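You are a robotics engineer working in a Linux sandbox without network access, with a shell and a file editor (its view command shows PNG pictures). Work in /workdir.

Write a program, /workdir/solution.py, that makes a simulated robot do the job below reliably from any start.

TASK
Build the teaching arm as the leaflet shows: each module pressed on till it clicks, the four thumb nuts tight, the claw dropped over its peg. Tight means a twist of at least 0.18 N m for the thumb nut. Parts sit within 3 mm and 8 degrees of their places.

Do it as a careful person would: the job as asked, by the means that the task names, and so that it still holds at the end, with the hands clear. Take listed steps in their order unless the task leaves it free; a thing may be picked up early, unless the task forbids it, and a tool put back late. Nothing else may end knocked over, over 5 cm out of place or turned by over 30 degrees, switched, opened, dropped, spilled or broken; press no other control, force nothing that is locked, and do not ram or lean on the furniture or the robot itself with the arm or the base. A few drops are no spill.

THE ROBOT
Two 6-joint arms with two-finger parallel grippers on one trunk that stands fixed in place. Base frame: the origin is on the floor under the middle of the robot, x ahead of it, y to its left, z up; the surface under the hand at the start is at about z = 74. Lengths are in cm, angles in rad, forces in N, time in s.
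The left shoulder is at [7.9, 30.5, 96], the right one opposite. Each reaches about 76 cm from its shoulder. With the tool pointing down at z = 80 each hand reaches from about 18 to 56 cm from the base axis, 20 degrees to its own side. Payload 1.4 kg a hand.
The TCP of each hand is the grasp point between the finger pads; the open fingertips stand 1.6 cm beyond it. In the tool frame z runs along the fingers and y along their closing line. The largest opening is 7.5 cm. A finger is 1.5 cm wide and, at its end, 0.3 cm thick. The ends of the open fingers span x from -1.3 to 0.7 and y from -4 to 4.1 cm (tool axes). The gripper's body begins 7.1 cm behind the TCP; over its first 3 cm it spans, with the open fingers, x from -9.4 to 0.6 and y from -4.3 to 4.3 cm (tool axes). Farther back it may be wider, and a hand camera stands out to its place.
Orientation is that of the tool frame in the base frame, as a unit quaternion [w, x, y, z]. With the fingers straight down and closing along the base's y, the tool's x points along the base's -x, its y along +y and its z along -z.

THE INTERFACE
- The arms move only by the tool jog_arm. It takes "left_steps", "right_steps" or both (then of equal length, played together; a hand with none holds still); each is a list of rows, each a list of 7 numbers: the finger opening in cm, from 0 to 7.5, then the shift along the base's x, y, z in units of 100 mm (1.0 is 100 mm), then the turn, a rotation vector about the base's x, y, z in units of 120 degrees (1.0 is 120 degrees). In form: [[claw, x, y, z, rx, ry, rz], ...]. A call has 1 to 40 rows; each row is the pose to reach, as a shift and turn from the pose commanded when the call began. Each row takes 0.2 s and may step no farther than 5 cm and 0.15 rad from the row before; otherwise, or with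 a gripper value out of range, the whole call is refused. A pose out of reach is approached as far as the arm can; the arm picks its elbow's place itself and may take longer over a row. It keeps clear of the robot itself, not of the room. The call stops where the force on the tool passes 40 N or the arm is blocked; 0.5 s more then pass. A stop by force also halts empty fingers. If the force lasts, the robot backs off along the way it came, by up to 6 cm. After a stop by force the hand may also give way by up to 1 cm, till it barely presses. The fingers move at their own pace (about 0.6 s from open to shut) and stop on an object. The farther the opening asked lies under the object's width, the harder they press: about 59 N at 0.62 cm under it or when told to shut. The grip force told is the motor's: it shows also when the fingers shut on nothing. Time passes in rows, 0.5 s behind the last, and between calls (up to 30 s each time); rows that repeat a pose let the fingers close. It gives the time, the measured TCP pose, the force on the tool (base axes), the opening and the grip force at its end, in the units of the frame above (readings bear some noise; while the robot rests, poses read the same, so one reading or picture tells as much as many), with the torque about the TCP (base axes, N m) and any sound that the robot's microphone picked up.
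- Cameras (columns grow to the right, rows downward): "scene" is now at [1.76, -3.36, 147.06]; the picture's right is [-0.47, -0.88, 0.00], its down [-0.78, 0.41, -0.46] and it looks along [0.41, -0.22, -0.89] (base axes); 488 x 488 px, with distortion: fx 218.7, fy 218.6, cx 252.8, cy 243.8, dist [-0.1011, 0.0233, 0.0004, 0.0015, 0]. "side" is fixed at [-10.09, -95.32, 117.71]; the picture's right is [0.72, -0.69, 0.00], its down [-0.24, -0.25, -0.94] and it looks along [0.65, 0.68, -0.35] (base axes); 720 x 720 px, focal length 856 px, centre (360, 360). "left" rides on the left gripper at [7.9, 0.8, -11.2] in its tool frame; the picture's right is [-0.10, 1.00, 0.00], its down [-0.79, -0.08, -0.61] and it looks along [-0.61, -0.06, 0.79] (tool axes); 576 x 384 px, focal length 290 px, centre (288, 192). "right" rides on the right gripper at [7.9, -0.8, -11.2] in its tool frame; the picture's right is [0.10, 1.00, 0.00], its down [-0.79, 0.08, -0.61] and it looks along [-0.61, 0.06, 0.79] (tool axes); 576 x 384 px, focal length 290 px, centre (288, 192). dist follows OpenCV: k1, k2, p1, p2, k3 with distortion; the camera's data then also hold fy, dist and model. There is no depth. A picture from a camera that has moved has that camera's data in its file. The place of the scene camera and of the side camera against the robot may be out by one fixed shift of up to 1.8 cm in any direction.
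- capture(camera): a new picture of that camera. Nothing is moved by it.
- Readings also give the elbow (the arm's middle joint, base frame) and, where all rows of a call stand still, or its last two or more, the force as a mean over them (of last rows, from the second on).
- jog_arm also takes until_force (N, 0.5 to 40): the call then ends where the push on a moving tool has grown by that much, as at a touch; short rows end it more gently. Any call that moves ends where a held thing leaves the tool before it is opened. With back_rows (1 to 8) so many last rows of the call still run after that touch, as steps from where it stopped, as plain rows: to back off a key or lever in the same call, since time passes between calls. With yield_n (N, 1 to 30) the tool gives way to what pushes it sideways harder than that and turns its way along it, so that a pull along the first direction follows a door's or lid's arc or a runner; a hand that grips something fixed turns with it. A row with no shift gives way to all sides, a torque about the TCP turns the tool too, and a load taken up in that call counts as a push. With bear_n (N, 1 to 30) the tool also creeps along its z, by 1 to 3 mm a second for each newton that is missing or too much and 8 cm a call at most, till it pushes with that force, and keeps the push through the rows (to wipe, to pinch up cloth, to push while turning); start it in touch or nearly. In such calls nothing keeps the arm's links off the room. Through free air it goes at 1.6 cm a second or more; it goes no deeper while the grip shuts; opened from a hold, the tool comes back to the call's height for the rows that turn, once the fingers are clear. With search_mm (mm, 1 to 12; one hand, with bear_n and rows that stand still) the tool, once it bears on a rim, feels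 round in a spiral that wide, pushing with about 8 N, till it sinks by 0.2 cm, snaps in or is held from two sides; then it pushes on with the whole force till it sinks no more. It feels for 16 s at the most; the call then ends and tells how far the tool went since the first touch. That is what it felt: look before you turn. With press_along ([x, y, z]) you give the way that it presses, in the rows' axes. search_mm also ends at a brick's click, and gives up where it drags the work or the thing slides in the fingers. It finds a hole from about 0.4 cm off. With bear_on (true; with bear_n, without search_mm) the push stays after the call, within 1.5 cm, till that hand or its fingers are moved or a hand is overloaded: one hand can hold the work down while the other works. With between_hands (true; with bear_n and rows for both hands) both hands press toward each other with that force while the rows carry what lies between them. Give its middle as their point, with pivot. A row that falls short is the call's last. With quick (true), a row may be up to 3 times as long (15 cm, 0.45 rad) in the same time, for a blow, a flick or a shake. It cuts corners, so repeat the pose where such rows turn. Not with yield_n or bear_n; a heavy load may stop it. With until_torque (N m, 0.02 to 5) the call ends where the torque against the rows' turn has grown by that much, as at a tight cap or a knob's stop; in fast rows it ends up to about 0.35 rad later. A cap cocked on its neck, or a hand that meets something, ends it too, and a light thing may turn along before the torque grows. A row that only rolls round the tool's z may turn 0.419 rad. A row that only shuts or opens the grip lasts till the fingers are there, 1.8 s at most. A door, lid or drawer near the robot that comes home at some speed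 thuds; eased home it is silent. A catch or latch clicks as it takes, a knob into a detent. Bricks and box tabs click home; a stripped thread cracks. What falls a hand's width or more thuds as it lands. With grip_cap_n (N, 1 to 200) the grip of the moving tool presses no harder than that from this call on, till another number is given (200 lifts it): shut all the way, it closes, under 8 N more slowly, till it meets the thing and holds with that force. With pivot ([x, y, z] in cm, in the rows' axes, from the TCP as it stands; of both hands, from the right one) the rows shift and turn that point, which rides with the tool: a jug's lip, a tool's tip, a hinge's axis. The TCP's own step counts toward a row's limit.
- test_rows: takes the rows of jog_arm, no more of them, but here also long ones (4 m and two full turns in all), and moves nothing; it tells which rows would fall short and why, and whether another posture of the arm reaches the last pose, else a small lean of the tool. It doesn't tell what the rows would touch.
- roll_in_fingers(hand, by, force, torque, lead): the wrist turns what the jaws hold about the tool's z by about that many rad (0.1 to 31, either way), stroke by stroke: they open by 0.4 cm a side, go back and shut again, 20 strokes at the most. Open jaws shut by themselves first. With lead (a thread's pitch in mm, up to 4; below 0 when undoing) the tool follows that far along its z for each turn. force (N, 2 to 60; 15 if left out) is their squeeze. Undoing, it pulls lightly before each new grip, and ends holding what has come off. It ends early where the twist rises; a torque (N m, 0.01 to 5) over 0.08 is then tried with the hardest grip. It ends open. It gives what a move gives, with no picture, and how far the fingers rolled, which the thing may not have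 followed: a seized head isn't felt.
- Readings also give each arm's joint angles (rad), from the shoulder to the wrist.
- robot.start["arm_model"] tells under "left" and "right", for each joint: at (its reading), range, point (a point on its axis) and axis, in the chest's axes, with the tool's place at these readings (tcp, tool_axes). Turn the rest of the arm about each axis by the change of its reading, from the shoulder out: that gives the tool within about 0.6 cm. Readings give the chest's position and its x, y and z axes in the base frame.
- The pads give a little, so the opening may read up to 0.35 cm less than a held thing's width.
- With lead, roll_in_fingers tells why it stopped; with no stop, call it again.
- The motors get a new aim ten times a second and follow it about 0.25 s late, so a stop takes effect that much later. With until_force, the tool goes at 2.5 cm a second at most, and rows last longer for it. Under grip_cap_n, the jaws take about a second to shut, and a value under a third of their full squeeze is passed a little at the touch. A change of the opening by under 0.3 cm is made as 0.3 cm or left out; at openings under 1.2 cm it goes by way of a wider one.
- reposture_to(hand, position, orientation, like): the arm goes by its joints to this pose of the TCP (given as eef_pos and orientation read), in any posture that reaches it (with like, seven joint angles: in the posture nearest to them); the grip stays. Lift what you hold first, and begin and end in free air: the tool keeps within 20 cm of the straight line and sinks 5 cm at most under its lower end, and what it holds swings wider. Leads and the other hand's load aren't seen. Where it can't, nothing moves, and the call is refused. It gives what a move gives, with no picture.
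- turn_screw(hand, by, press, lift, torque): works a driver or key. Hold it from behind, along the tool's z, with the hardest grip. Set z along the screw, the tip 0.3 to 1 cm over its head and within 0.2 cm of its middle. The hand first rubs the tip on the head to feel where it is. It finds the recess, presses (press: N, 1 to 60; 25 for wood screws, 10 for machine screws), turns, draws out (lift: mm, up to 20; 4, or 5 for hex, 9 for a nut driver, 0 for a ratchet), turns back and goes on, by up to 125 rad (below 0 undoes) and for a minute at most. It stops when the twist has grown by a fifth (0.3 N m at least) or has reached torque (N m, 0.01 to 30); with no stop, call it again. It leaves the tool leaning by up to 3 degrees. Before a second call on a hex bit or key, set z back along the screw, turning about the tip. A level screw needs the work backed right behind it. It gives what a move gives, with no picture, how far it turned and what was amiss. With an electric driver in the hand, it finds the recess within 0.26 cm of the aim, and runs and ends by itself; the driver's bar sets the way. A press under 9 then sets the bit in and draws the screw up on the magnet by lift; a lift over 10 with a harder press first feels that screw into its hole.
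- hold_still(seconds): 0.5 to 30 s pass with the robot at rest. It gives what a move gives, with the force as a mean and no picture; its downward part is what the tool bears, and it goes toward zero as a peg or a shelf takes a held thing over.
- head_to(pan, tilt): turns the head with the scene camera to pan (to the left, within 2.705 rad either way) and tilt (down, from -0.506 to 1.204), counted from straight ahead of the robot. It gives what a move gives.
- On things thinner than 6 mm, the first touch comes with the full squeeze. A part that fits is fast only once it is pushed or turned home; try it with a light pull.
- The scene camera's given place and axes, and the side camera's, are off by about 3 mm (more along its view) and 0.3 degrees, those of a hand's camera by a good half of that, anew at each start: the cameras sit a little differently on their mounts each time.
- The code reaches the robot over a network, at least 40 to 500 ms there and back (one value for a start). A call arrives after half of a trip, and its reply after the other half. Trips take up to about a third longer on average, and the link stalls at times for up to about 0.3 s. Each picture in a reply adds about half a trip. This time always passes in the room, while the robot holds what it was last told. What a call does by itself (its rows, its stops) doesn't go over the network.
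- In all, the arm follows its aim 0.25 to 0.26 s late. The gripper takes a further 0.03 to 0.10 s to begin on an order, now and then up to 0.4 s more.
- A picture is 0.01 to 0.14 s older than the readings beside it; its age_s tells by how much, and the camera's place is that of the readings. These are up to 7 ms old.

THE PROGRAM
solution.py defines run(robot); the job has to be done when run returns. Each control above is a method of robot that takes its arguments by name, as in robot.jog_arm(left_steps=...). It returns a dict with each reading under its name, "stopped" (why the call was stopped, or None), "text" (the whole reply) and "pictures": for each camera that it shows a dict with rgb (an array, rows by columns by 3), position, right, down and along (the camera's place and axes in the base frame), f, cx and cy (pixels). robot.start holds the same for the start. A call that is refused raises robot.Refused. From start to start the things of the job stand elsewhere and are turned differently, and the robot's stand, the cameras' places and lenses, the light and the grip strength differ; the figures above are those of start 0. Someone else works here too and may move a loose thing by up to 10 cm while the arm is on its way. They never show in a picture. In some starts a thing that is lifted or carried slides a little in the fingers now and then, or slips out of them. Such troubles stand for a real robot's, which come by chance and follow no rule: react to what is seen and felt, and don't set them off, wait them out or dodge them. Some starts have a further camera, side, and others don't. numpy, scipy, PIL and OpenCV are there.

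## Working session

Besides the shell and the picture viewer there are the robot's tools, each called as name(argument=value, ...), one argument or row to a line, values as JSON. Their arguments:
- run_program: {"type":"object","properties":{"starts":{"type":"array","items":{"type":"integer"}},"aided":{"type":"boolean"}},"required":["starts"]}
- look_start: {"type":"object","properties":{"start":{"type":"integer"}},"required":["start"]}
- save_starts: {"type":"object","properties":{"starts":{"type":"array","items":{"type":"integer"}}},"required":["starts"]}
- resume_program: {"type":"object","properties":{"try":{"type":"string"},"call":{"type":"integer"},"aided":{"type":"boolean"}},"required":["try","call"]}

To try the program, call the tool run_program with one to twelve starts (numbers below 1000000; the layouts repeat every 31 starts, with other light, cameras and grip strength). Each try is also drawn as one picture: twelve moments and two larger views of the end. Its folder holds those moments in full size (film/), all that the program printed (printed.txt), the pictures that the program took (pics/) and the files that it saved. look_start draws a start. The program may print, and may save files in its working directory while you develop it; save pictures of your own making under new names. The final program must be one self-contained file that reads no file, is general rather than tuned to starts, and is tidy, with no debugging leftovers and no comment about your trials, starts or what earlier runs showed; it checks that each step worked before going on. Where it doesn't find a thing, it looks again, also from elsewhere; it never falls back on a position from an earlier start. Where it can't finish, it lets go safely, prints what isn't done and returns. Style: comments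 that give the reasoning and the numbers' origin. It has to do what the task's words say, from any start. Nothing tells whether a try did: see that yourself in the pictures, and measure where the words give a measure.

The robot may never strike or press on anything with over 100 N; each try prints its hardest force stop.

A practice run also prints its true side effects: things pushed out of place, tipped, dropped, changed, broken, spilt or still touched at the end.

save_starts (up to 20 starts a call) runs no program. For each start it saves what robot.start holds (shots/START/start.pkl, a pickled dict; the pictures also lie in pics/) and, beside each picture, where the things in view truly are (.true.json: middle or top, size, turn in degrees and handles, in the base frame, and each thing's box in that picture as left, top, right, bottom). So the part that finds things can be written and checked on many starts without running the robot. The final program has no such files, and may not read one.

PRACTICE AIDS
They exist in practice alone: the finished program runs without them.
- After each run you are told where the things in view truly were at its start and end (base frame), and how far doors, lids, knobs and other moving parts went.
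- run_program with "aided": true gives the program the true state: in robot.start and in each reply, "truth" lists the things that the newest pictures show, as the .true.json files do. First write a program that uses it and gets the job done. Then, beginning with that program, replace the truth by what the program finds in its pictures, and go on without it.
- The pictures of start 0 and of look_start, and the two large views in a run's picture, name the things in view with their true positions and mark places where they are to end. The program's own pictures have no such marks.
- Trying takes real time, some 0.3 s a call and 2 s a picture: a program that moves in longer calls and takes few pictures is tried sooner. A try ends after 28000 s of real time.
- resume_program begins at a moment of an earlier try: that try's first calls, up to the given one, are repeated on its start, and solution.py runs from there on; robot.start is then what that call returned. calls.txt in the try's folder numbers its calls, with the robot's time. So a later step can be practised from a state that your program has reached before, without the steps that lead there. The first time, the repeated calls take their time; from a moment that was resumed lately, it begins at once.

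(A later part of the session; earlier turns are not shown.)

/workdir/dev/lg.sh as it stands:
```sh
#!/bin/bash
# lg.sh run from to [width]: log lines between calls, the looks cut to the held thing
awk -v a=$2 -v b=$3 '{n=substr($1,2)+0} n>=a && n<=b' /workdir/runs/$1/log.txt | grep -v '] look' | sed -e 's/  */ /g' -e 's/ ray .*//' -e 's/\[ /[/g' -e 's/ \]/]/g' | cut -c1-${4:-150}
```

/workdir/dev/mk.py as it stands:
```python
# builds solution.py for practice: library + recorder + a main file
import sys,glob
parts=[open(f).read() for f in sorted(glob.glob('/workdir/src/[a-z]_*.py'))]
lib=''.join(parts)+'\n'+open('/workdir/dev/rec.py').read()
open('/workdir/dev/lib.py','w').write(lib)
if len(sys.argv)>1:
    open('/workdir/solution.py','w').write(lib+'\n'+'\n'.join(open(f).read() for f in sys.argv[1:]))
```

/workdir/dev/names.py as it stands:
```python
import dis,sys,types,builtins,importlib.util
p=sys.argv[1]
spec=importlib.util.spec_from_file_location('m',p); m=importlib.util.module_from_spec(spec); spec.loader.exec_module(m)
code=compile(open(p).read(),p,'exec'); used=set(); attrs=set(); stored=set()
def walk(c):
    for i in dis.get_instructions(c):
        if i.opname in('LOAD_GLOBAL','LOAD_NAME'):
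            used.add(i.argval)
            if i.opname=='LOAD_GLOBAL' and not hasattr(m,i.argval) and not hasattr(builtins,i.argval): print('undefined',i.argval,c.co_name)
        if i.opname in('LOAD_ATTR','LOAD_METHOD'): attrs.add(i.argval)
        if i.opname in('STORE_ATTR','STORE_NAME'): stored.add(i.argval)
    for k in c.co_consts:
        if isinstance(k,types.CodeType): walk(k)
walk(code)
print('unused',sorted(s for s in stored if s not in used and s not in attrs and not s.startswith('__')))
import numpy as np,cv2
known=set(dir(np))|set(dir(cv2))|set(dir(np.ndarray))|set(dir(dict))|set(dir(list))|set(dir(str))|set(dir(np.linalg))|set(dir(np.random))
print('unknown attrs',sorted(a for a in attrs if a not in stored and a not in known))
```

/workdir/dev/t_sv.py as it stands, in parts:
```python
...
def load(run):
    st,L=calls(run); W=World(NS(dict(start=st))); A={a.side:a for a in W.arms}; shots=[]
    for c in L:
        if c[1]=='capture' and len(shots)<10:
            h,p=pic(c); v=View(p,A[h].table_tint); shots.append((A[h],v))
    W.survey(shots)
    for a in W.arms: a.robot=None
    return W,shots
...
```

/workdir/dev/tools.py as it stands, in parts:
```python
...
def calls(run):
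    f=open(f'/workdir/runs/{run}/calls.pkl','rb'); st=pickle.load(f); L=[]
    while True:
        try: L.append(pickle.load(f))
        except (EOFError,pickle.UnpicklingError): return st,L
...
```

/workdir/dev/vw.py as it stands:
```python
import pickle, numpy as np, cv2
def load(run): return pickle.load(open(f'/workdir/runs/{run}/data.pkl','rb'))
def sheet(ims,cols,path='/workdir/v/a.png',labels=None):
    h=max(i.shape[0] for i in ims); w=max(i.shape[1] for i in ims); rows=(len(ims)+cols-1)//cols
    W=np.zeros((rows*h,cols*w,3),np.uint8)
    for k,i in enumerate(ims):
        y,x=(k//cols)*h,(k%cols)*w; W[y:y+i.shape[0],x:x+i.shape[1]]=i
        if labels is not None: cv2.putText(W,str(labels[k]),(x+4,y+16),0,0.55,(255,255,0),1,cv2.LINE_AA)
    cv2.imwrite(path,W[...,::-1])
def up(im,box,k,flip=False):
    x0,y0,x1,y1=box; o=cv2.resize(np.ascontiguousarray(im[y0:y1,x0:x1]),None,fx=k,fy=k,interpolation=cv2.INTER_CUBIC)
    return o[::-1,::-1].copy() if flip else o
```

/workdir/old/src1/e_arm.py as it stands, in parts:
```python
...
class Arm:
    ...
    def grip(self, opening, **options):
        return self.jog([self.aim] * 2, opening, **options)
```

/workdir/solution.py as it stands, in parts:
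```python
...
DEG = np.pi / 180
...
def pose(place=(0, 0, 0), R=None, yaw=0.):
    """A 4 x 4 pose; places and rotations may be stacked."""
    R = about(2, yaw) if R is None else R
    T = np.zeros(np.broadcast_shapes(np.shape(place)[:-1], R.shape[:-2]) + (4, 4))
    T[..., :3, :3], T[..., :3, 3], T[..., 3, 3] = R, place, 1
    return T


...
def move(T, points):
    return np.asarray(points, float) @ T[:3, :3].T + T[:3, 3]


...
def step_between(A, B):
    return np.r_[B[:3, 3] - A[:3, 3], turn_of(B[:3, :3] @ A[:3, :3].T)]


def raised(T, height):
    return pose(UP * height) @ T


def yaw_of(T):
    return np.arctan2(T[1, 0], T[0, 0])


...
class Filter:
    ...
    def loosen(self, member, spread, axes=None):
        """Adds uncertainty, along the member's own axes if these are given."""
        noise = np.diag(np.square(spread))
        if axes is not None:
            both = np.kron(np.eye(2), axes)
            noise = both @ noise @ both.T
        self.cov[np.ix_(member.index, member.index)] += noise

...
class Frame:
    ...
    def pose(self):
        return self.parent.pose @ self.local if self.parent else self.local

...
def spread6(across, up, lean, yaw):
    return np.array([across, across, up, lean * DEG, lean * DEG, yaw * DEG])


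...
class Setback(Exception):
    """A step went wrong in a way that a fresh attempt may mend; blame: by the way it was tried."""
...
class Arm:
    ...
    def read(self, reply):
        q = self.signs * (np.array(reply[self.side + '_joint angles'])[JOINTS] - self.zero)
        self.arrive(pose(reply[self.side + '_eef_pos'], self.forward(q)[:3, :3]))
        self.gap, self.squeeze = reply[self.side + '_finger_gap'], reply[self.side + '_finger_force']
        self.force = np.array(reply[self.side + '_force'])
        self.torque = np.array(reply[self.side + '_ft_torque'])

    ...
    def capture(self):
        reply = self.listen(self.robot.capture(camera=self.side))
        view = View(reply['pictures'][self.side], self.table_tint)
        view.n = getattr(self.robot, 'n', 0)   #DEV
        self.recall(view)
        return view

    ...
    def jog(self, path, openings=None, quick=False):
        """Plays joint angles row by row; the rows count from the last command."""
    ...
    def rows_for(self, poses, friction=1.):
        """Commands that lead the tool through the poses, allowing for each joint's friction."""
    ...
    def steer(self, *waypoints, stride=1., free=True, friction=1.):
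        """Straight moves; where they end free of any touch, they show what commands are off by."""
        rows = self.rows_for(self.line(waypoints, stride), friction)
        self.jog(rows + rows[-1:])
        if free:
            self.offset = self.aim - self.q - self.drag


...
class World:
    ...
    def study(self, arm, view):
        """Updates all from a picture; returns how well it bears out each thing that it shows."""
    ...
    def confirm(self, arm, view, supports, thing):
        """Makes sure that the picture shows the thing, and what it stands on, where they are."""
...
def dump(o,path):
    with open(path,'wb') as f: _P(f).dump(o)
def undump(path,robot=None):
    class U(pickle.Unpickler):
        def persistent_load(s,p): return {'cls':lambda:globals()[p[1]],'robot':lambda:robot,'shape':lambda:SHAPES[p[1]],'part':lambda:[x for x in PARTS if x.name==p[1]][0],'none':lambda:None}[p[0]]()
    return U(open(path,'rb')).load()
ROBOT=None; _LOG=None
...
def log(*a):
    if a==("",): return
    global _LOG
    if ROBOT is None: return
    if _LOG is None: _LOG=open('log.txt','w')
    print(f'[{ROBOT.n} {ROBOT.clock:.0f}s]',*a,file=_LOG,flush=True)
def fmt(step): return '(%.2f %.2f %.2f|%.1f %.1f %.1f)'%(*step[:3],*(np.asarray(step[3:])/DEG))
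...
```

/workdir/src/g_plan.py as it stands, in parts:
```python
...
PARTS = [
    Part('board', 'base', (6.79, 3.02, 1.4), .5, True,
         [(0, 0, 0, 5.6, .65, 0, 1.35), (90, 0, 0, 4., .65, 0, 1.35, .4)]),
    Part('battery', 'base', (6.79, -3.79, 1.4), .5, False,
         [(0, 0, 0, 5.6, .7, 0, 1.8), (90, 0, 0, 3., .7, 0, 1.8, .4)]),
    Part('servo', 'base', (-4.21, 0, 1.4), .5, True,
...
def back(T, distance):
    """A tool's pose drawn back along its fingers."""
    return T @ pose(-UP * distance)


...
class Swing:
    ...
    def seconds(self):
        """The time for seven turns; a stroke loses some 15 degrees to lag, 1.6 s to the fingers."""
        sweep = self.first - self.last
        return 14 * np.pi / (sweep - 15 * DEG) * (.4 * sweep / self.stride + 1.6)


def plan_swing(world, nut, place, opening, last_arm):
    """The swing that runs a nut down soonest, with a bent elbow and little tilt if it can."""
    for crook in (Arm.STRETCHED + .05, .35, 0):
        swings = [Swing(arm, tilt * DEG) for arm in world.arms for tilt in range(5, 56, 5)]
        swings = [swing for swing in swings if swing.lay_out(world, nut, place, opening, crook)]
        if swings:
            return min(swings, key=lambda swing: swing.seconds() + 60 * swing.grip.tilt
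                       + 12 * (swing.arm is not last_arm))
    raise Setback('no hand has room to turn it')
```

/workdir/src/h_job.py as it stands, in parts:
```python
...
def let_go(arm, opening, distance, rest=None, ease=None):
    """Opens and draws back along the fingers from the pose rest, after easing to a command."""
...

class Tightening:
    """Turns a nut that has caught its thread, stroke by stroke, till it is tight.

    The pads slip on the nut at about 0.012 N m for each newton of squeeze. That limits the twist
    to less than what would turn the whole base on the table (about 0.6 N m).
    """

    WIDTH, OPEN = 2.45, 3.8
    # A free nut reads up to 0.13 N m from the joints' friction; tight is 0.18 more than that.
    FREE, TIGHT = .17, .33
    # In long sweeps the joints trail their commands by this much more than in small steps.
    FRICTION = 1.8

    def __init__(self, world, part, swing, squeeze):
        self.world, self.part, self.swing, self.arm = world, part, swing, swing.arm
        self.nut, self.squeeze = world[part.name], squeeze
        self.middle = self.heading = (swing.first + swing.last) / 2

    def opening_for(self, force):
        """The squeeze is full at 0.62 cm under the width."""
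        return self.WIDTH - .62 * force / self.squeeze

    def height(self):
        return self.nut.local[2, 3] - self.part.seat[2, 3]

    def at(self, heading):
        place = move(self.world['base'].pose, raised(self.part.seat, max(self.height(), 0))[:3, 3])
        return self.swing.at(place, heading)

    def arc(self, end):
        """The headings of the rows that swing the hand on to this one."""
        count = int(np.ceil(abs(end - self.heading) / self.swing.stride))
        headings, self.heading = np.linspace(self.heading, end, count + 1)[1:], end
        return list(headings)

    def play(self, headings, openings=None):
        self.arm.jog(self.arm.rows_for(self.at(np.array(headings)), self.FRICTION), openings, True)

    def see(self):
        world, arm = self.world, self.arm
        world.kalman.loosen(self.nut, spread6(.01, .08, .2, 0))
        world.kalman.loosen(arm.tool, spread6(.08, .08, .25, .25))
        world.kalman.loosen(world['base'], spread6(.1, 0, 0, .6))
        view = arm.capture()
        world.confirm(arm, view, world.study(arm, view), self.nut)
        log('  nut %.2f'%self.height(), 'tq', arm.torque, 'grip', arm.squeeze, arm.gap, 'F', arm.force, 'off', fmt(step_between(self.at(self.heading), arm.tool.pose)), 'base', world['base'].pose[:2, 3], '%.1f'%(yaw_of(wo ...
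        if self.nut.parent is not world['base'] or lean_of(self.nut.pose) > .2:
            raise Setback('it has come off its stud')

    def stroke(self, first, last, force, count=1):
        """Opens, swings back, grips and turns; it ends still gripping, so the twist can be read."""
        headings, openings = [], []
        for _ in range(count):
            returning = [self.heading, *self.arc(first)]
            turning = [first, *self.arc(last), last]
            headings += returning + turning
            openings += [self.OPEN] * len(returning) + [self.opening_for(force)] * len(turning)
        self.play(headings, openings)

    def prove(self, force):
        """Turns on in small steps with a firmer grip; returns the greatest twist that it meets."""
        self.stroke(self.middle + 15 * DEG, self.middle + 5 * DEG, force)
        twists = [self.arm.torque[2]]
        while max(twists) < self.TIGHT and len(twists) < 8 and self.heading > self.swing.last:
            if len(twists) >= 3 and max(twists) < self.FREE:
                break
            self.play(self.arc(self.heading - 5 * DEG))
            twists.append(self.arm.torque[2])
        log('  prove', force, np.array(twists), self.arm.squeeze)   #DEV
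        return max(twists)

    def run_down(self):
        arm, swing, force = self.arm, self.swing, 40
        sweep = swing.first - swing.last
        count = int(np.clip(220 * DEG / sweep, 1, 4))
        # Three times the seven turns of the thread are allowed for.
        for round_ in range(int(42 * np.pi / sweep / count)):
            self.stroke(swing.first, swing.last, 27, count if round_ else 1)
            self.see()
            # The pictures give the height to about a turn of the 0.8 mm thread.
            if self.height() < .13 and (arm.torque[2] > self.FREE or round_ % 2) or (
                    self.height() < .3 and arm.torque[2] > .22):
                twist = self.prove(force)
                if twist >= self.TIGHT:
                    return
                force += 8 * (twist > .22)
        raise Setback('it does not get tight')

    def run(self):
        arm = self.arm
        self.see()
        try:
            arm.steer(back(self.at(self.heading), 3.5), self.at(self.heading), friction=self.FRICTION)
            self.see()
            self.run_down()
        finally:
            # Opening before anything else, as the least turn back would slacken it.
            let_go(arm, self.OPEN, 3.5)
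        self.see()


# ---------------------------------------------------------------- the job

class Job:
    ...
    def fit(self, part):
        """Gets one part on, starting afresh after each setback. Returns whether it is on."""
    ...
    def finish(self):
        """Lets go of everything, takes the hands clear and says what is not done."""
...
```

View /workdir/v/a.png

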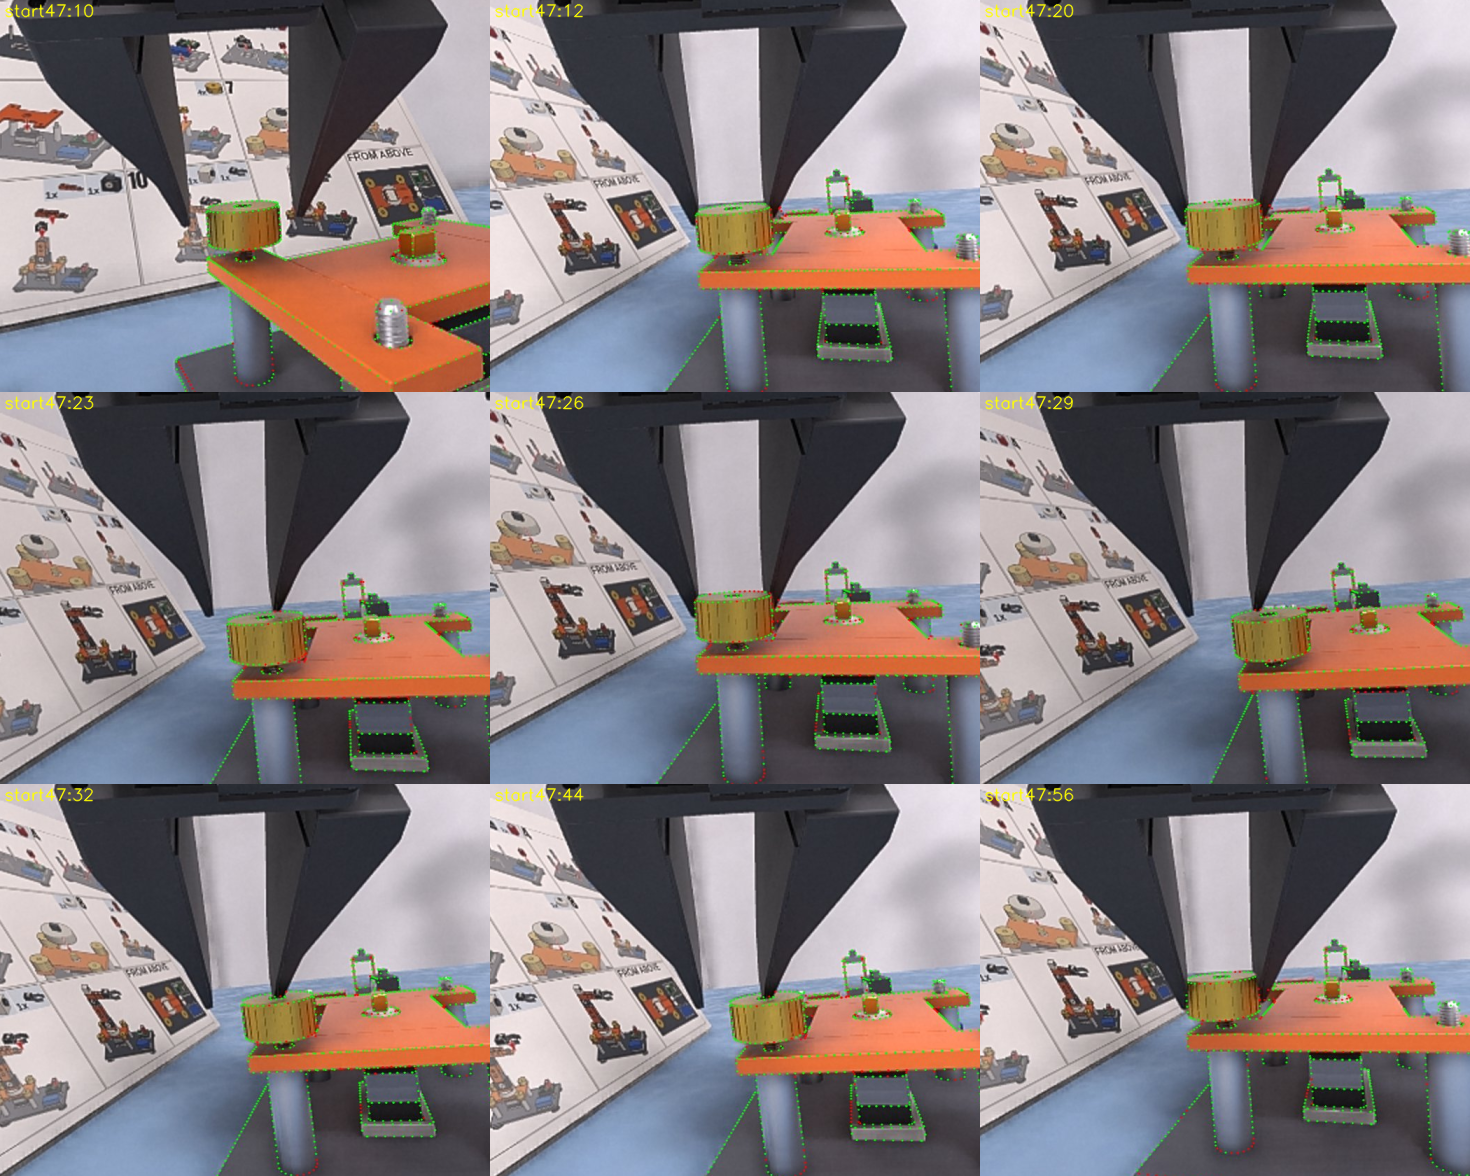

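View /workdir/runs/024_start47/film.png

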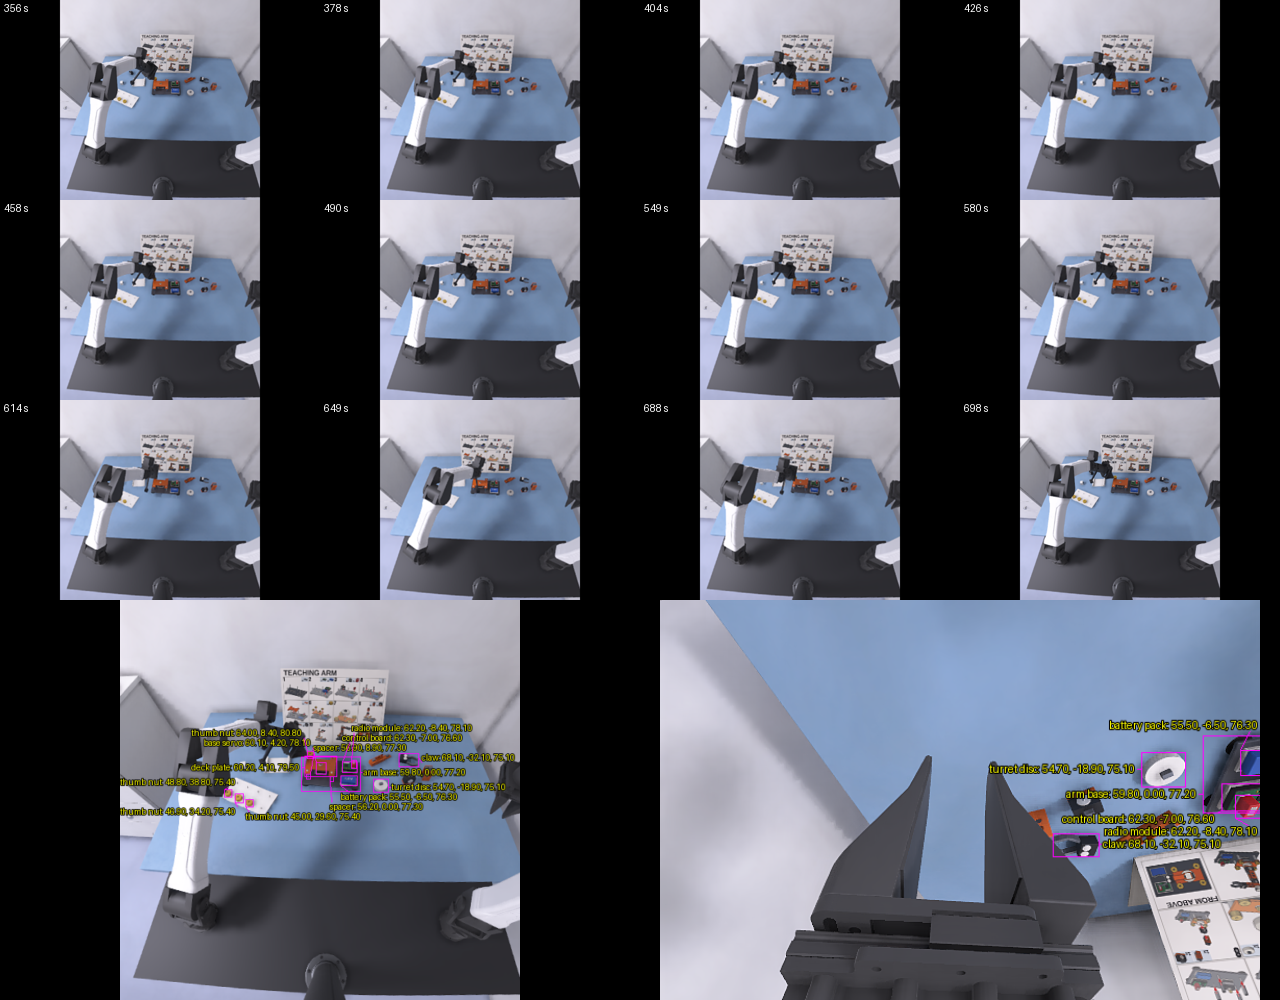

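```bash
cd /workdir/dev; cat m_e7.py; cat tools.py | head -80; ./lg.sh 021_start47 0 200 230 | head -90
```

```text
@guarded
def run(robot):
    job=undump('/workdir/runs/021_start47/j17_set.pkl',robot); world=job.world; part=PARTS[len(job.done)]; nut=world[part.name]
    arm,poses=plan_strokes(world,nut,(world['base'].pose@part.seat)[:3,3],3.7,job.last_arm)
    t=Tightening(world,part,arm,poses,55.); n=len(poses)-1
    job.bring(arm,arm.joints_for(back(t.at(t.index),4.5)),5.5); t.see()
    arm.steer(raised(back(t.at(t.index),3),2)); t.see(); dump(job,'jend.pkl')
    log('straight',-np.angle(arm.links[2]/arm.links[1])/DEG,abs(arm.links))
    way=t.at(0)[:3,3]-arm.foot; h0=np.arctan2(way[1],way[0]); place=(world['base'].pose@part.seat)[:3,3]+UP*4
    hs=h0+np.arange(0,70,.1)*DEG; qs=arm.joints_for(pose(place)@stroke_poses(50*DEG,hs))
    def q_for(e): return qs[np.nanargmin(abs(qs[:,2]-e*DEG))]
    def go(e,rep,pics=1):
        rows=list(np.linspace(arm.aim,q_for(e),rep+1)[1:])
        arm.jog(rows)
        for i in range(pics):
            if i: time.sleep(.15)
            r=robot.capture(camera=arm.side); log('K',e,rep,i,r['pictures'][arm.side].get('age_s'))
    go(70,4,0); go(55,4,0); go(42,4,1)
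    go(22,3,6); go(42,3,6)
    for e in (37,32,27,22,17,22,27,32,37,42): go(e,1)
    go(22,12,2); go(42,12,2)
    go(70,1,2); go(42,1,2)
import sys,pickle,json,time,glob,os; sys.path.insert(0,'/workdir/dev')
os.environ.setdefault('OPENBLAS_NUM_THREADS','1')
from lib import *
from vw import sheet,up
np.set_printoptions(precision=2,suppress=True,linewidth=200)
NAMES={'arm base':'base','battery pack':'battery','spacer':'spacer','deck plate':'deck','claw':'claw','control board':'board','radio module':'radio','base servo':'servo','thumb nut':'nut','turret disc':'disc','large joint servo':'shoulder'}
def calls(run):
    f=open(f'/workdir/runs/{run}/calls.pkl','rb'); st=pickle.load(f); L=[]
    while True:
        try: L.append(pickle.load(f))
        except (EOFError,pickle.UnpicklingError): return st,L
def pic(c):
    (k,p),=c[3]['pictures'].items(); p=dict(p); p['rgb']=cv2.imdecode(p['rgb'],1); return k,p
def truth(start):
    o=[]
    for t in json.load(open(f'/workdir/shots/{start%31}/pics/000_left.true.json'))['things']:
        n=NAMES[t['name']]; T=pose((*t['centre'][:2],t['foot_top_z'][0]),yaw=np.radians(t['yaw'])); T=T@pose(-SHAPES[n].middle*[1,1,0]) if n=='claw' else T
        o.append((n,T))
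    return o
def draw(view,cam,edges,k=2,box=None,extra=(),flip=False):
    im=cv2.resize(view.rgb.astype('u1'),None,fx=k,fy=k,interpolation=cv2.INTER_CUBIC); Ci=inv(cam)
    def dots(uv,cols):
        for p,c in zip((uv+.5)*k-.5,cols):
            if abs(p).max()<5000: cv2.circle(im,tuple(np.round(p*8).astype(int)),8,c,-1,cv2.LINE_AA,3)
    for t,e in edges.items(): dots(view.project(move(Ci@t.pose,e.points)),[(0,255,0) if h>.5 else (255,0,0) for h in e.hit])
    for sh,T in extra:
        T=Ci@T; P=move(T,sh.outline(-T[:3,3]@T[:3,:3],.25)[0]); P=P[P[:,2]>2]; dots(view.project(P),[(255,255,0)]*len(P))
    if box: im=im[box[1]*k:box[3]*k,box[0]*k:box[2]*k]
    return im[::-1,::-1].copy() if flip else im
[0 331s] ===== nut 1 left 105 40 cost 0.8 4.9 3.9
[2 335s] approach (3.17 -0.35 -3.35|0.1 -0.2 -0.5) moved (-0.00 0.00 0.00|-0.0 -0.0 -0.0)
[4 337s] approach (1.27 -0.20 -1.84|-0.1 0.2 0.5) moved (0.00 0.00 0.00|-0.0 -0.0 -0.0)
[5 340s] gripped 2.37 51.9 [-2.2 -1.1 1.7] (-0.09 -0.10 -0.03|-0.1 0.1 0.1)
[7 341s] lifted (-0.03 -0.01 -0.02|-0.0 -0.3 -0.0) 0.83 2.37
[9 346s] see enter F (-0.00 0.16 2.71|0.5 -0.3 -0.5) F [-7. 3.8 -1.3] aim [0. 0.]
[11 348s] see enter F (-0.11 0.01 1.31|-0.1 0.3 0.1) F [-0.6 1. 1.3] aim [0. 0.]
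[13 350s] see enter T (0.04 0.03 0.58|0.2 -0.1 0.2) F [-1.2 0.8 8.2] aim [0. 0.]
[15 353s] see catch_thread T (0.02 0.03 0.58|-0.0 -0.1 -48.4) F [-3.9 -0.1 -4.2] aim [0. 0.]
[17 356s] released (-0.00 0.02 0.58|0.1 -0.2 -0.0) 0.74 clicks 0
[19 359s] nut (0.00 0.02 0.59|0.2 -0.2 -15.0) tq [0.02 0.11 -0.09] grip 0.0 5.47 F [5.8 -0.8 -2.3] off (-3.32 1.63 2.47|0.4 1.0 -0.4)
[21 361s] nut (0.01 0.01 0.56|0.4 -0.3 -15.0) tq [-0.02 -0.08 0.01] grip 0.2 5.47 F [-6.6 3.1 1.7] off (0.42 -0.13 1.37|-0.5 -0.8 0.2)
[23 363s] K 7 q [-24.78 52.9 74.63 7.61 -17.87 -17.16] aim-q [-0.12 0.35 -0.12 0.68 -0.81 -0.65] innov (-0.04 0.12 0.06|0.0 -0.2 -0.1) slack (-0.12 0.05 0.04|0.1 -0.1 -0.1) off (0.15 -0.10 0.07|-0.5 -0.2 -0.4) base 0.64
[23 363s] err [-1.2 -0.14 -0.56 -2.92 -0.11 1.05 0.04 0.53 1.63 -0.19] [-0.18 0.13 0.07]
[25 365s] K 4 q [-27.62 57.57 64.42 19.37 -30.77 -31.22] aim-q [0.02 0.32 -0.09 0.42 -0.52 -0.49] innov (-0.04 0.11 0.06|-0.0 -0.2 0.0) slack (-0.13 0.01 0.07|0.1 0.1 -0.1) off (0.00 -0.16 -0.02|-0.2 0.0 -0.1) base 0.77
[25 365s] err [-1.19 -0.15 -0.54 -2.94 -0.1 1.04 0.04 0.52 1.69 -0.22] [-0.18 0.13 0.08]
[27 367s] K 0 q [-30.08 76.35 26.6 53.69 -43.57 -54.42] aim-q [0.08 -0.29 -0.43 0.4 -0.59 -0.48] innov (0.00 -0.00 0.00|-0.0 -0.0 -0.0) slack (-0.00 0.00 0.00|0.0 0.0 -0.0) off (-0.37 -0.17 -0.91|0.4 0.8 -0.2) base 0.13
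[27 367s] err [-1.19 -0.15 -0.54 -2.94 -0.1 1.04 0.04 0.52 1.69 -0.22] [-0.18 0.13 0.08]
[29 369s] K 4 q [-27.32 57.57 64.91 18.29 -31.16 -31.62] aim-q [0.04 -0.06 -0.24 0.34 0.68 0.68] innov (0.02 -0.01 -0.01|-0.0 -0.0 -0.0) slack (0.02 -0.01 -0.01|0.0 0.0 0.0) off (0.13 0.09 -0.13|-0.4 -0.7 0.7) base 0.02
[29 369s] err [-1.19 -0.14 -0.54 -2.94 -0.1 1.04 0.04 0.52 1.68 -0.2] [-0.18 0.13 0.08]
[31 371s] K 7 q [-24.79 53.36 74.41 8.32 -18.65 -17.64] aim-q [0.13 -0.48 0.41 -1.06 0.54 0.49] innov (0.19 -0.04 -0.10|-0.1 -0.0 -0.1) slack (0.10 -0.16 0.03|0.1 0.1 0.1) off (-0.16 -0.06 -0.56|0.2 0.6 0.4) base 0.68
[31 371s] err [-1.19 -0.13 -0.55 -2.93 -0.1 1.04 0.04 0.52 1.66 -0.16] [-0.18 0.13 0.08]
[33 373s] K 11 q [-20.36 51.19 78.91 3. -0.16 -1.71] aim-q [-0.01 -0.44 0.49 -0.95 0.32 0.68] innov (0.09 -0.06 -0.06|0.0 0.1 0.1) slack (0.08 -0.12 0.03|-0.1 0.0 0.1) off (-0.02 0.17 -0.36|-0.1 0.4 0.7) base 0.74
[33 373s] err [-1.19 -0.13 -0.55 -2.94 -0.1 1.04 0.04 0.53 1.71 -0.16] [-0.18 0.13 0.08]
[35 375s] K 15 q [-16.36 53.02 74.09 7.94 17.88 14.49] aim-q [0.13 0.21 0.2 0.48 0.76 0.55] innov (0.08 -0.11 0.05|0.1 0.1 0.1) slack (-0.01 -0.14 -0.04|-0.2 -0.1 0.1) off (0.17 0.04 0.18|-0.0 -0.3 0.7) base 0.76
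[35 375s] err [-1.19 -0.14 -0.55 -2.94 -0.09 1.04 0.04 0.54 1.75 -0.18] [-0.19 0.13 0.08]
[37 377s] K 18 q [-13.78 57.93 63.54 19.18 30.31 28.18] aim-q [0.14 0.26 0.16 0.78 0.73 0.69] innov (0.05 -0.08 0.04|0.1 0.2 0.1) slack (-0.03 -0.10 -0.03|-0.2 0.1 0.1) off (0.30 0.01 0.14|0.1 -0.4 0.7) base 0.79
[37 377s] err [-1.19 -0.15 -0.54 -2.95 -0.08 1.04 0.04 0.54 1.81 -0.2] [-0.19 0.13 0.08]
[39 379s] K 22 q [-11.4 79.2 20.93 56.02 43.38 50.77] aim-q [0.12 -2.11 3.17 -1.14 0.63 1.17] innov (-0.00 -0.04 -0.01|-0.1 0.0 -0.3) slack (0.01 -0.03 -0.01|0.3 0.0 0.2) off (0.03 0.09 -0.95|0.2 1.5 0.5) base 0.05
[39 379s] err [-1.19 -0.15 -0.55 -2.94 -0.09 1.04 0.04 0.53 1.78 -0.26] [-0.19 0.13 0.08]
[41 381s] K 18 q [-13.95 56.7 64.8 17.51 30.65 27.99] aim-q [-0.04 0.62 0.32 0.49 -0.68 -0.2] innov (-0.00 0.00 -0.01|0.0 0.1 0.0) slack (0.01 0.00 0.00|-0.0 0.0 0.0) off (0.49 -0.25 0.94|-0.8 -1.6 0.3) base 0.06
[41 381s] err [-1.19 -0.15 -0.55 -2.94 -0.09 1.04 0.04 0.53 1.78 -0.26] [-0.19 0.13 0.08]
[43 383s] K 15 q [-16.55 53.33 74.51 7.97 18.24 14.88] aim-q [-0.01 -0.52 0.47 -0.9 -0.42 -0.55] innov (-0.17 -0.01 -0.13|0.1 0.2 0.2) slack (0.16 0.11 -0.01|-0.3 0.1 0.0) off (-0.12 0.13 -0.58|0.3 0.4 0.1) base 0.76
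[43 383s] err [-1.19 -0.14 -0.56 -2.94 -0.1 1.03 0.04 0.54 1.74 -0.2] [-0.19 0.13 0.07]
[45 385s] K 11 q [-20.73 51.64 78. 3.78 0.01 -1.24] aim-q [-0.03 -0.68 0.81 -1.28 -0.27 -0.47] innov (-0.11 0.03 -0.05|-0.1 0.1 0.0) slack (0.08 0.12 0.03|-0.1 0.1 0.0) off (0.00 0.00 -0.45|0.2 0.7 -0.0) base 0.71
[45 385s] err [-1.19 -0.14 -0.56 -2.94 -0.1 1.03 0.04 0.54 1.78 -0.21] [-0.19 0.13 0.07]
[47 388s] K 7 q [-24.82 52.88 74.51 7.84 -18.12 -17.37] aim-q [-0.12 0.39 -0.29 0.58 -0.62 -0.45] innov (-0.01 0.13 0.09|0.1 -0.2 -0.1) slack (-0.13 0.04 0.04|0.2 -0.1 -0.1) off (0.13 -0.10 0.12|-0.5 -0.2 -0.1) base 0.66
[47 388s] err [-1.19 -0.14 -0.55 -2.94 -0.1 1.02 0.04 0.53 1.76 -0.21] [-0.19 0.13 0.07]
[49 389s] K 4 q [-27.56 57.56 64.25 19.69 -30.7 -31.17] aim-q [-0.03 0.38 -0.06 0.24 -0.61 -0.5] innov (-0.07 0.10 0.07|0.0 -0.2 -0.0) slack (-0.14 0.04 0.06|0.1 0.0 -0.1) off (-0.03 -0.08 0.03|-0.2 0.1 -0.1) base 0.77
[49 389s] err [-1.19 -0.15 -0.54 -2.95 -0.1 1.01 0.04 0.53 1.83 -0.24] [-0.19 0.13 0.08]
[51 391s] K 0 q [-29.97 75.23 28.2 52.42 -43.57 -54.06] aim-q [-0.03 1.54 -3.45 2.45 -0.59 -0.83] innov (0.00 -0.00 0.00|-0.0 -0.0 0.0) slack (-0.00 0.00 0.00|0.0 0.0 -0.0) off (-0.23 -0.12 -0.52|0.2 0.3 -0.3) base 0.11
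[51 391s] err [-1.19 -0.15 -0.54 -2.95 -0.1 1.01 0.04 0.53 1.83 -0.24] [-0.19 0.13 0.08]
[53 393s] K 4 q [-27.37 57.62 64.8 18.45 -31.23 -31.73] aim-q [0.11 -0.07 -0.22 0.23 0.76 0.85] innov (-0.02 0.04 0.06|0.1 -0.1 0.1) slack (-0.07 0.01 -0.00|-0.0 -0.1 -0.1) off (0.13 0.09 -0.08|-0.4 -0.8 0.9) base 0.11
[53 393s] err [-1.19 -0.16 -0.54 -2.96 -0.1 1.01 0.04 0.53 1.85 -0.28] [-0.19 0.13 0.09]
[55 395s] K 7 q [-24.81 53.3 74.46 8.45 -18.49 -17.51] aim-q [0.12 -0.39 0.41 -1.18 0.42 0.5] innov (0.19 -0.05 -0.12|-0.1 -0.1 -0.2) slack (0.10 -0.17 0.03|0.2 0.1 0.1) off (-0.25 -0.09 -0.58|0.2 0.7 0.1) base 0.70
[55 395s] err [-1.19 -0.14 -0.54 -2.96 -0.1 1.01 0.04 0.53 1.82 -0.24] [-0.19 0.13 0.09]
[57 397s] K 11 q [-20.46 51.28 78.96 2.97 -0.41 -1.55] aim-q [0.08 -0.47 0.27 -0.78 0.51 0.56] innov (0.08 -0.07 -0.06|-0.0 0.1 0.0) slack (0.09 -0.12 0.02|-0.0 0.1 0.1) off (-0.09 0.18 -0.48|0.1 0.4 0.7) base 0.72
[57 397s] err [-1.19 -0.14 -0.55 -2.96 -0.1 1.01 0.04 0.54 1.87 -0.25] [-0.19 0.13 0.09]
[59 399s] K 15 q [-16.3 52.93 74.3 7.71 18.09 14.5] aim-q [0.03 0.35 -0.07 0.66 0.46 0.54] innov (0.11 -0.04 0.08|0.2 0.0 0.1) slack (-0.07 -0.13 -0.00|-0.2 -0.1 0.1) off (0.20 0.02 0.23|-0.2 -0.4 0.7) base 0.76
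[59 399s] err [-1.19 -0.15 -0.54 -2.97 -0.09 1.01 0.04 0.54 1.9 -0.25] [-0.19 0.14 0.09]
[61 401s] K 18 q [-13.67 57.81 64.18 18.81 30.44 28.33] aim-q [0.05 0.35 -0.39 1.2 0.62 0.64] innov (0.02 -0.09 0.04|0.1 0.1 0.1) slack (-0.02 -0.11 -0.04|-0.2 0.0 0.1) off (0.17 0.16 -0.05|0.0 -0.3 0.7) base 0.78
[61 401s] err [-1.19 -0.16 -0.54 -2.97 -0.08 1.01 0.04 0.54 1.93 -0.25] [-0.2 0.14 0.09]
[63 403s] K 22 q [-11.37 78.74 21.85 55.81 43.45 51.06] aim-q [0.05 -1.25 1.42 -0.46 0.49 0.94] innov (-0.00 0.00 -0.00|-0.0 0.0 0.0) slack (-0.00 -0.00 -0.00|-0.0 0.0 0.0) off (-0.04 0.15 -0.96|0.2 1.5 0.6) base 0.06
[63 403s] err [-1.19 -0.16 -0.54 -2.97 -0.08 1.01 0.04 0.54 1.93 -0.25] [-0.2 0.14 0.09]
[63 403s] real 127 cpu 11
```

```bash
cd /workdir; python - <<'EOF'
import re
p='src/h_job.py'; s=open(p).read()
a=s.index('class Tightening:'); b=s.index('# ---------------------------------------------------------------- the job')
new='''class Tightening:
    """Turns a nut that has caught its thread, stroke by stroke, till it is tight.

    The pads slip on the nut at about 0.012 N m for each newton of squeeze. That limits the twist
    to less than what would turn the whole base on the table (about 0.6 N m).
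    """

    WIDTH, OPEN = 2.45, 4.4
    # A free nut reads up to 0.13 N m from the joints' friction; tight is 0.18 more than that.
    FREE, TIGHT = .17, .33
    # In long sweeps the joints trail their commands by this much more than in small steps.
    FRICTION = 1.8

    def __init__(self, world, part, swing, squeeze):
        self.world, self.part, self.swing, self.arm = world, part, swing, swing.arm
        self.nut, self.squeeze = world[part.name], squeeze
        self.middle = self.heading = (swing.first + swing.last) / 2

    def height(self):
        return self.nut.local[2, 3] - self.part.seat[2, 3]

    def at(self, heading):
        """The tool's pose; while the nut stands high there is room to take it lower down."""
        seat = raised(self.part.seat, max(self.height(), 0) / 2)
        return self.swing.at(move(self.world['base'].pose, seat[:3, 3]), heading)

    def arc(self, end):
        """The rows that swing the hand on to this heading."""
        count = int(np.ceil(abs(end - self.heading) / self.swing.stride))
        headings, self.heading = np.linspace(self.heading, end, count + 1), end
        return self.arm.rows_for(self.at(headings), self.FRICTION)

    def see(self):
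        """Takes a picture; returns how far the hand is from where it should be."""
        world, arm = self.world, self.arm
        world.kalman.loosen(self.nut, spread6(.005, .05, .1, 0))
        world.kalman.loosen(arm.tool, spread6(.08, .08, .25, .25))
        world.kalman.loosen(world['base'], spread6(.1, 0, 0, .6))
        view = arm.capture()
        world.confirm(arm, view, world.study(arm, view), world['base'])
        log('  nut %.2f'%self.height(), 'F', arm.force, 'off', fmt(step_between(self.at(self.heading), arm.tool.pose)), 'base', world['base'].pose[:2, 3], '%.1f'%(yaw_of(world['base'].pose) / DEG), 'offset', arm.offset / DEG)   #DEV
        return np.linalg.norm(step_between(self.at(self.heading), arm.tool.pose)[:3])

    def come_in(self):
        """Comes along the fingers from free air, which shows what the commands are off by."""
        arm = self.arm
        arm.steer(back(self.at(self.heading), 4.5), back(self.at(self.heading), 2.5), stride=1.2)
        arm.steer(self.at(self.heading), free=False)

    def return_to(self, heading):
        """Opens, swings back and sees that the fingers stand on either side of the nut's axis.

        A tilted fingertip reaches down beside the nut only with one corner, so half a centimetre
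        off it would squeeze the nut's rim and ride up on it.
        """
        arm = self.arm
        rows = self.arc(heading)
        arm.jog([arm.aim] + rows[1:] + rows[-1:], self.OPEN, quick=True)
        for _ in range(4):
            miss = self.see()
            if miss > .8:
                self.come_in()
                continue
            arm.offset += .6 * (arm.aim - arm.q - arm.drag - arm.offset)
            if miss < .35:
                return
            arm.steer(self.at(heading), free=False)
        raise Setback('the fingers do not come to stand beside it')

    def turn_to(self, heading, force):
        """Grips and turns; returns the twist at the end. The squeeze is full 0.62 cm under."""
        arm, rows = self.arm, self.arc(heading)
        opening = self.WIDTH - .62 * force / self.squeeze
        arm.jog(rows[:1] + rows + rows[-1:], [self.OPEN] + [opening] * (len(rows) + 1), quick=True)
        log('  turned', 'tq', arm.torque, 'grip', arm.squeeze, arm.gap, 'F', arm.force, 'off', fmt(step_between(self.at(self.heading), arm.tool.pose)))   #DEV
        if arm.squeeze < force / 4:
            self.nut.found = False
            raise Setback('the fingers have missed it')
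        return arm.torque[2]

    def prove(self, force):
        """Turns on in small steps with a firmer grip; returns the greatest twist that it meets."""
        self.return_to(self.middle + 15 * DEG)
        twists = [self.turn_to(self.middle + 5 * DEG, force)]
        while max(twists) < self.TIGHT and len(twists) < 8 and self.heading > self.swing.last:
            if len(twists) >= 3 and max(twists) < self.FREE:
                break
            self.arm.jog(self.arc(self.heading - 5 * DEG)[1:])
            twists.append(self.arm.torque[2])
        log('  prove', force, np.array(twists), self.arm.squeeze)   #DEV
        return max(twists)

    def run_down(self):
        swing, force = self.swing, 40
        sweep, unproved = swing.first - swing.last, 0
        # Twice the seven turns of the thread are allowed for.
        for _ in range(int(28 * np.pi / sweep)):
            self.return_to(swing.first)
            twist = self.turn_to(swing.last, 27)
            # The pictures give the height to about a turn of the 0.8 mm thread.
            unproved += sweep * (self.height() < .13)
            if unproved > 2 * np.pi or (self.height() < .3 and twist > self.FREE):
                twist, unproved = self.prove(force), 0
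                if twist >= self.TIGHT:
                    return
                force += 8 * (twist > .22)
        raise Setback('it does not get tight')

    def run(self):
        self.see()
        try:
            self.come_in()
            self.run_down()
        finally:
            # Opening before anything else, as the least turn back would slacken it.
            let_go(self.arm, self.OPEN, 3.5)
        self.see()


'''
s=s[:a]+new+s[b:]
open(p,'w').write(s)
p='src/g_plan.py'; s=open(p).read()
s=s.replace('''        """The time for seven turns; a stroke loses some 15 degrees to lag, 1.6 s to the fingers."""
        sweep = self.first - self.last
        return 14 * np.pi / (sweep - 15 * DEG) * (.4 * sweep / self.stride + 1.6)''','''        """The time for seven turns; each stroke takes 3.5 s more for the fingers and a picture."""
        sweep = self.first - self.last
        return 14 * np.pi / sweep * (.4 * sweep / self.stride + 3.5)''')
s=s.replace("swing.seconds() + 60 * swing.grip.tilt","swing.seconds() + 150 * swing.grip.tilt ** 2")
open(p,'w').write(s)
EOF
cat > dev/res.py <<'EOF'
# res.py run snapshot-name : registers a snapshot for m_res.py and prints the resume arguments
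import sys,json,os,glob,re
from tools import *
R='/workdir/dev/resume.json'; d=json.load(open(R)) if os.path.exists(R) else {}
for a in sys.argv[1:]:
    run,nm=a.split(':'); st,L=calls(run)
    path=sorted(glob.glob(f'/workdir/runs/{run}/j*{nm}.pkl'),key=lambda p:int(re.findall(r'/j(\d+)_',p)[0]))[0]; n=int(re.findall(r'/j(\d+)_',path)[0])
    total=sum(1 for l in open(f'/workdir/runs/{run}/calls.txt') if re.match(r'\s*\d+',l))
    r=L[n-1][3] if n else st
    d[path]=[r['clock'],list(r['left_eef_pos'])+list(r['right_eef_pos'])] if 'left_eef_pos' in r else [r['clock'],None]
    print(run,'call',n+total-len(L),os.path.basename(path),d[path])
json.dump(d,open(R,'w'))
EOF
cat > dev/m_res.py <<'EOF'
@guarded
def run(robot):
    import json
    d=json.load(open('/workdir/dev/resume.json')); here=os.getcwd().split('_start')[-1]
    path=min((p for p in d if f'_start{here}/' in p),key=lambda p:abs(d[p][0]-robot.start['clock']))
    log('resume',path,d[path][0],robot.start['clock'])
    job=undump(path,robot); n=json.load(open('/workdir/dev/howmany.json'))
    for part in PARTS[len(job.done):][:n]:
        dump(job, f'j{ROBOT.n}_{part.name[:3] + part.name[-1]}.pkl')
        if not job.fit(part): break
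        job.done.append(part)
    dump(job, f'j{ROBOT.n}_end.pkl')
    if len(job.done)==len(PARTS): job.finish()
EOF
cd dev; echo 1 > howmany.json; python mk.py m_res.py; python names.py /workdir/solution.py; ls ../runs/020_start*/j*tig* ../runs/021_start47/j*; head -3 ../runs/021_start47/calls.txt; cat t_sw.py
```

```text
unused ['Job', 'blame', 'io', 'merit', 'persistent_id', 'persistent_load', 'spread']
unknown attrs ['Pickler', 'Unpickler', '__traceback__', '_getframe', 'cache', 'closing', 'co_name', 'equations', 'extract_tb', 'f_code', 'flush', 'format_exc', 'getcwd', 'groupby', 'jog_arm', 'lineno', 'makedirs', 'namedtuple', 'process_time', 'product', 'release', 'spin', 'top', 'x', 'y']
../runs/021_start47/j17_set.pkl
../runs/021_start47/jend.pkl
1 2.7 s jog_arm
2 2.8 s capture
3 4.9 s jog_arm
from tools import *
for s in map(int,sys.argv[1:]):
    W=undump(f'/workdir/dev/W{s}.pkl'); out=[]
    for part in PARTS[:13]:
        thing=W[part.name]; target=W[part.host].pose@part.seat; thing.found=True
        if W['stand'].parent is thing: W['stand'].attach(None)
        thing.rest_on(W[part.host],part.seat,spread6(.07,.1,.7,1.5))
        if part.kind=='nut':
            try:
                w=plan_swing(W,thing,target[:3,3],3.8,None); cr=min(w.arm.crook(w.arm.joints_for(w.at(target[:3,3],np.array([w.first,w.last])))))
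                out.append(f'{w.arm.side[0]} t{round(w.grip.tilt/DEG)} sw{round((w.first-w.last)/DEG)} {w.seconds():.0f}s c{cr:.2f}')
            except Setback as e: out.append(str(e))
    print(s,' | '.join(out),flush=True)ls: cannot access '../runs/020_start*/j*tig*': No such file or directory
```

```bash
cd /workdir/dev; sed -i 's/target\[:3,3\],3.8,None/target[:3,3],Tightening.OPEN,None/' t_sw.py; python t_sw.py 16 23 17 4 18 3 22 1 ; ls ../runs/020_start4[789]/j*nut* ../runs/020_start34/j*nut*; python res.py 021_start47:set 020_start48:nut1 020_start49:nut2 020_start34:nut1
```

```text
16 l t40 sw70 213s c0.55 | r t50 sw80 206s c0.58 | l t25 sw100 159s c0.56 | r t35 sw100 171s c0.59
23 l t45 sw75 209s c0.53 | r t40 sw80 198s c0.59 | l t30 sw100 165s c0.60 | r t25 sw115 148s c0.53
17 l t40 sw100 176s c0.55 | r t35 sw80 193s c0.53 | l t20 sw125 134s c0.54 | r t20 sw120 137s c0.54
4 l t35 sw90 181s c0.60 | r t40 sw100 176s c0.59 | l t15 sw125 126s c0.53 | r t20 sw140 127s c0.55
18 l t15 sw135 121s c0.53 | r t30 sw105 161s c0.53 | l t5 sw200 99s c1.07 | r t10 sw200 99s c0.66
3 l t30 sw100 165s c0.59 | r t25 sw120 144s c0.55 | l t10 sw200 99s c0.65 | r t5 sw200 99s c0.88
22 l t10 sw200 99s c0.69 | l t25 sw120 144s c0.55 | l t5 sw200 99s c1.24 | l t5 sw200 99s c0.86
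1 r t25 sw110 151s c0.56 | r t20 sw140 127s c0.54 | r t5 sw200 99s c0.89 | r t5 sw200 99s c1.09
../runs/020_start34/j228_nut1.pkl
../runs/020_start47/j211_nut1.pkl
../runs/020_start48/j179_nut1.pkl
../runs/020_start49/j216_nut1.pkl
../runs/020_start49/j283_nut2.pklTraceback (most recent call last):
  File "/workdir/dev/res.py", line 10, in <module>
    d[path]=[r['clock'],list(r['left_eef_pos'])+list(r['right_eef_pos'])] if 'left_eef_pos' in r else [r['clock'],None]
                                                                                                       ~^^^^^^^^^
KeyError: 'clock'
```

```bash
cd /workdir/dev; python - <<'EOF'
from tools import *
st,L=calls('021_start47')
print(st.keys()); print(L[16][1],L[16][3].keys(), L[16][3].get('text')); print(L[15][3].keys())
EOF
sed -n 226,230p ../runs/021_start47/calls.txt
```

```text
dict_keys(['stopped', 'text', 'clock', 'left_eef_pos', 'left_orientation', 'left_force', 'left_ft_torque', 'left_finger_gap', 'left_finger_force', 'left_joint angles', 'left_elbow', 'right_eef_pos', 'right_orientation', 'right_force', 'right_ft_torque', 'right_finger_gap', 'right_finger_force', 'right_joint angles', 'right_elbow', 'chest position', 'chest axes', 'head pan, tilt', 'taken', 'pictures', 'arm_model'])
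capture dict_keys(['stopped', 'text', 'taken', 'pictures']) taken
dict_keys(['stopped', 'text', 'clock', 'left_eef_pos', 'left_orientation', 'left_force', 'left_ft_torque', 'left_finger_gap', 'left_finger_force', 'left_joint angles', 'left_elbow', 'right_eef_pos', 'right_orientation', 'right_force', 'right_ft_torque', 'right_finger_gap', 'right_finger_force', 'right_joint angles', 'right_elbow', "left joints allow a turn about the tool's z of", 'chest position', 'chest axes', 'head pan, tilt', 'pictures'])
226 352.9 s capture
227 355.7 s jog_arm
228 355.8 s capture
229 358.7 s jog_arm
230 358.7 s capture
```

```bash
cd /workdir/dev; python - <<'EOF'
s=open('res.py').read()
s=s.replace("r=L[n-1][3] if n else st","r=([st]+[c[3] for c in L[:n] if 'clock' in c[3]])[-1]").replace("d[path]=[r['clock'],list(r['left_eef_pos'])+list(r['right_eef_pos'])] if 'left_eef_pos' in r else [r['clock'],None]","d[path]=[r['clock']]")
open('res.py','w').write(s)
EOF
python res.py 021_start47:set 020_start48:nut1 020_start49:nut2 020_start34:nut1
```

```text
021_start47 call 228 j17_set.pkl [355.7]
020_start48 call 179 j179_nut1.pkl [275.8]
020_start49 call 283 j283_nut2.pkl [509.5]
020_start34 call 228 j228_nut1.pkl [376.4]
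```

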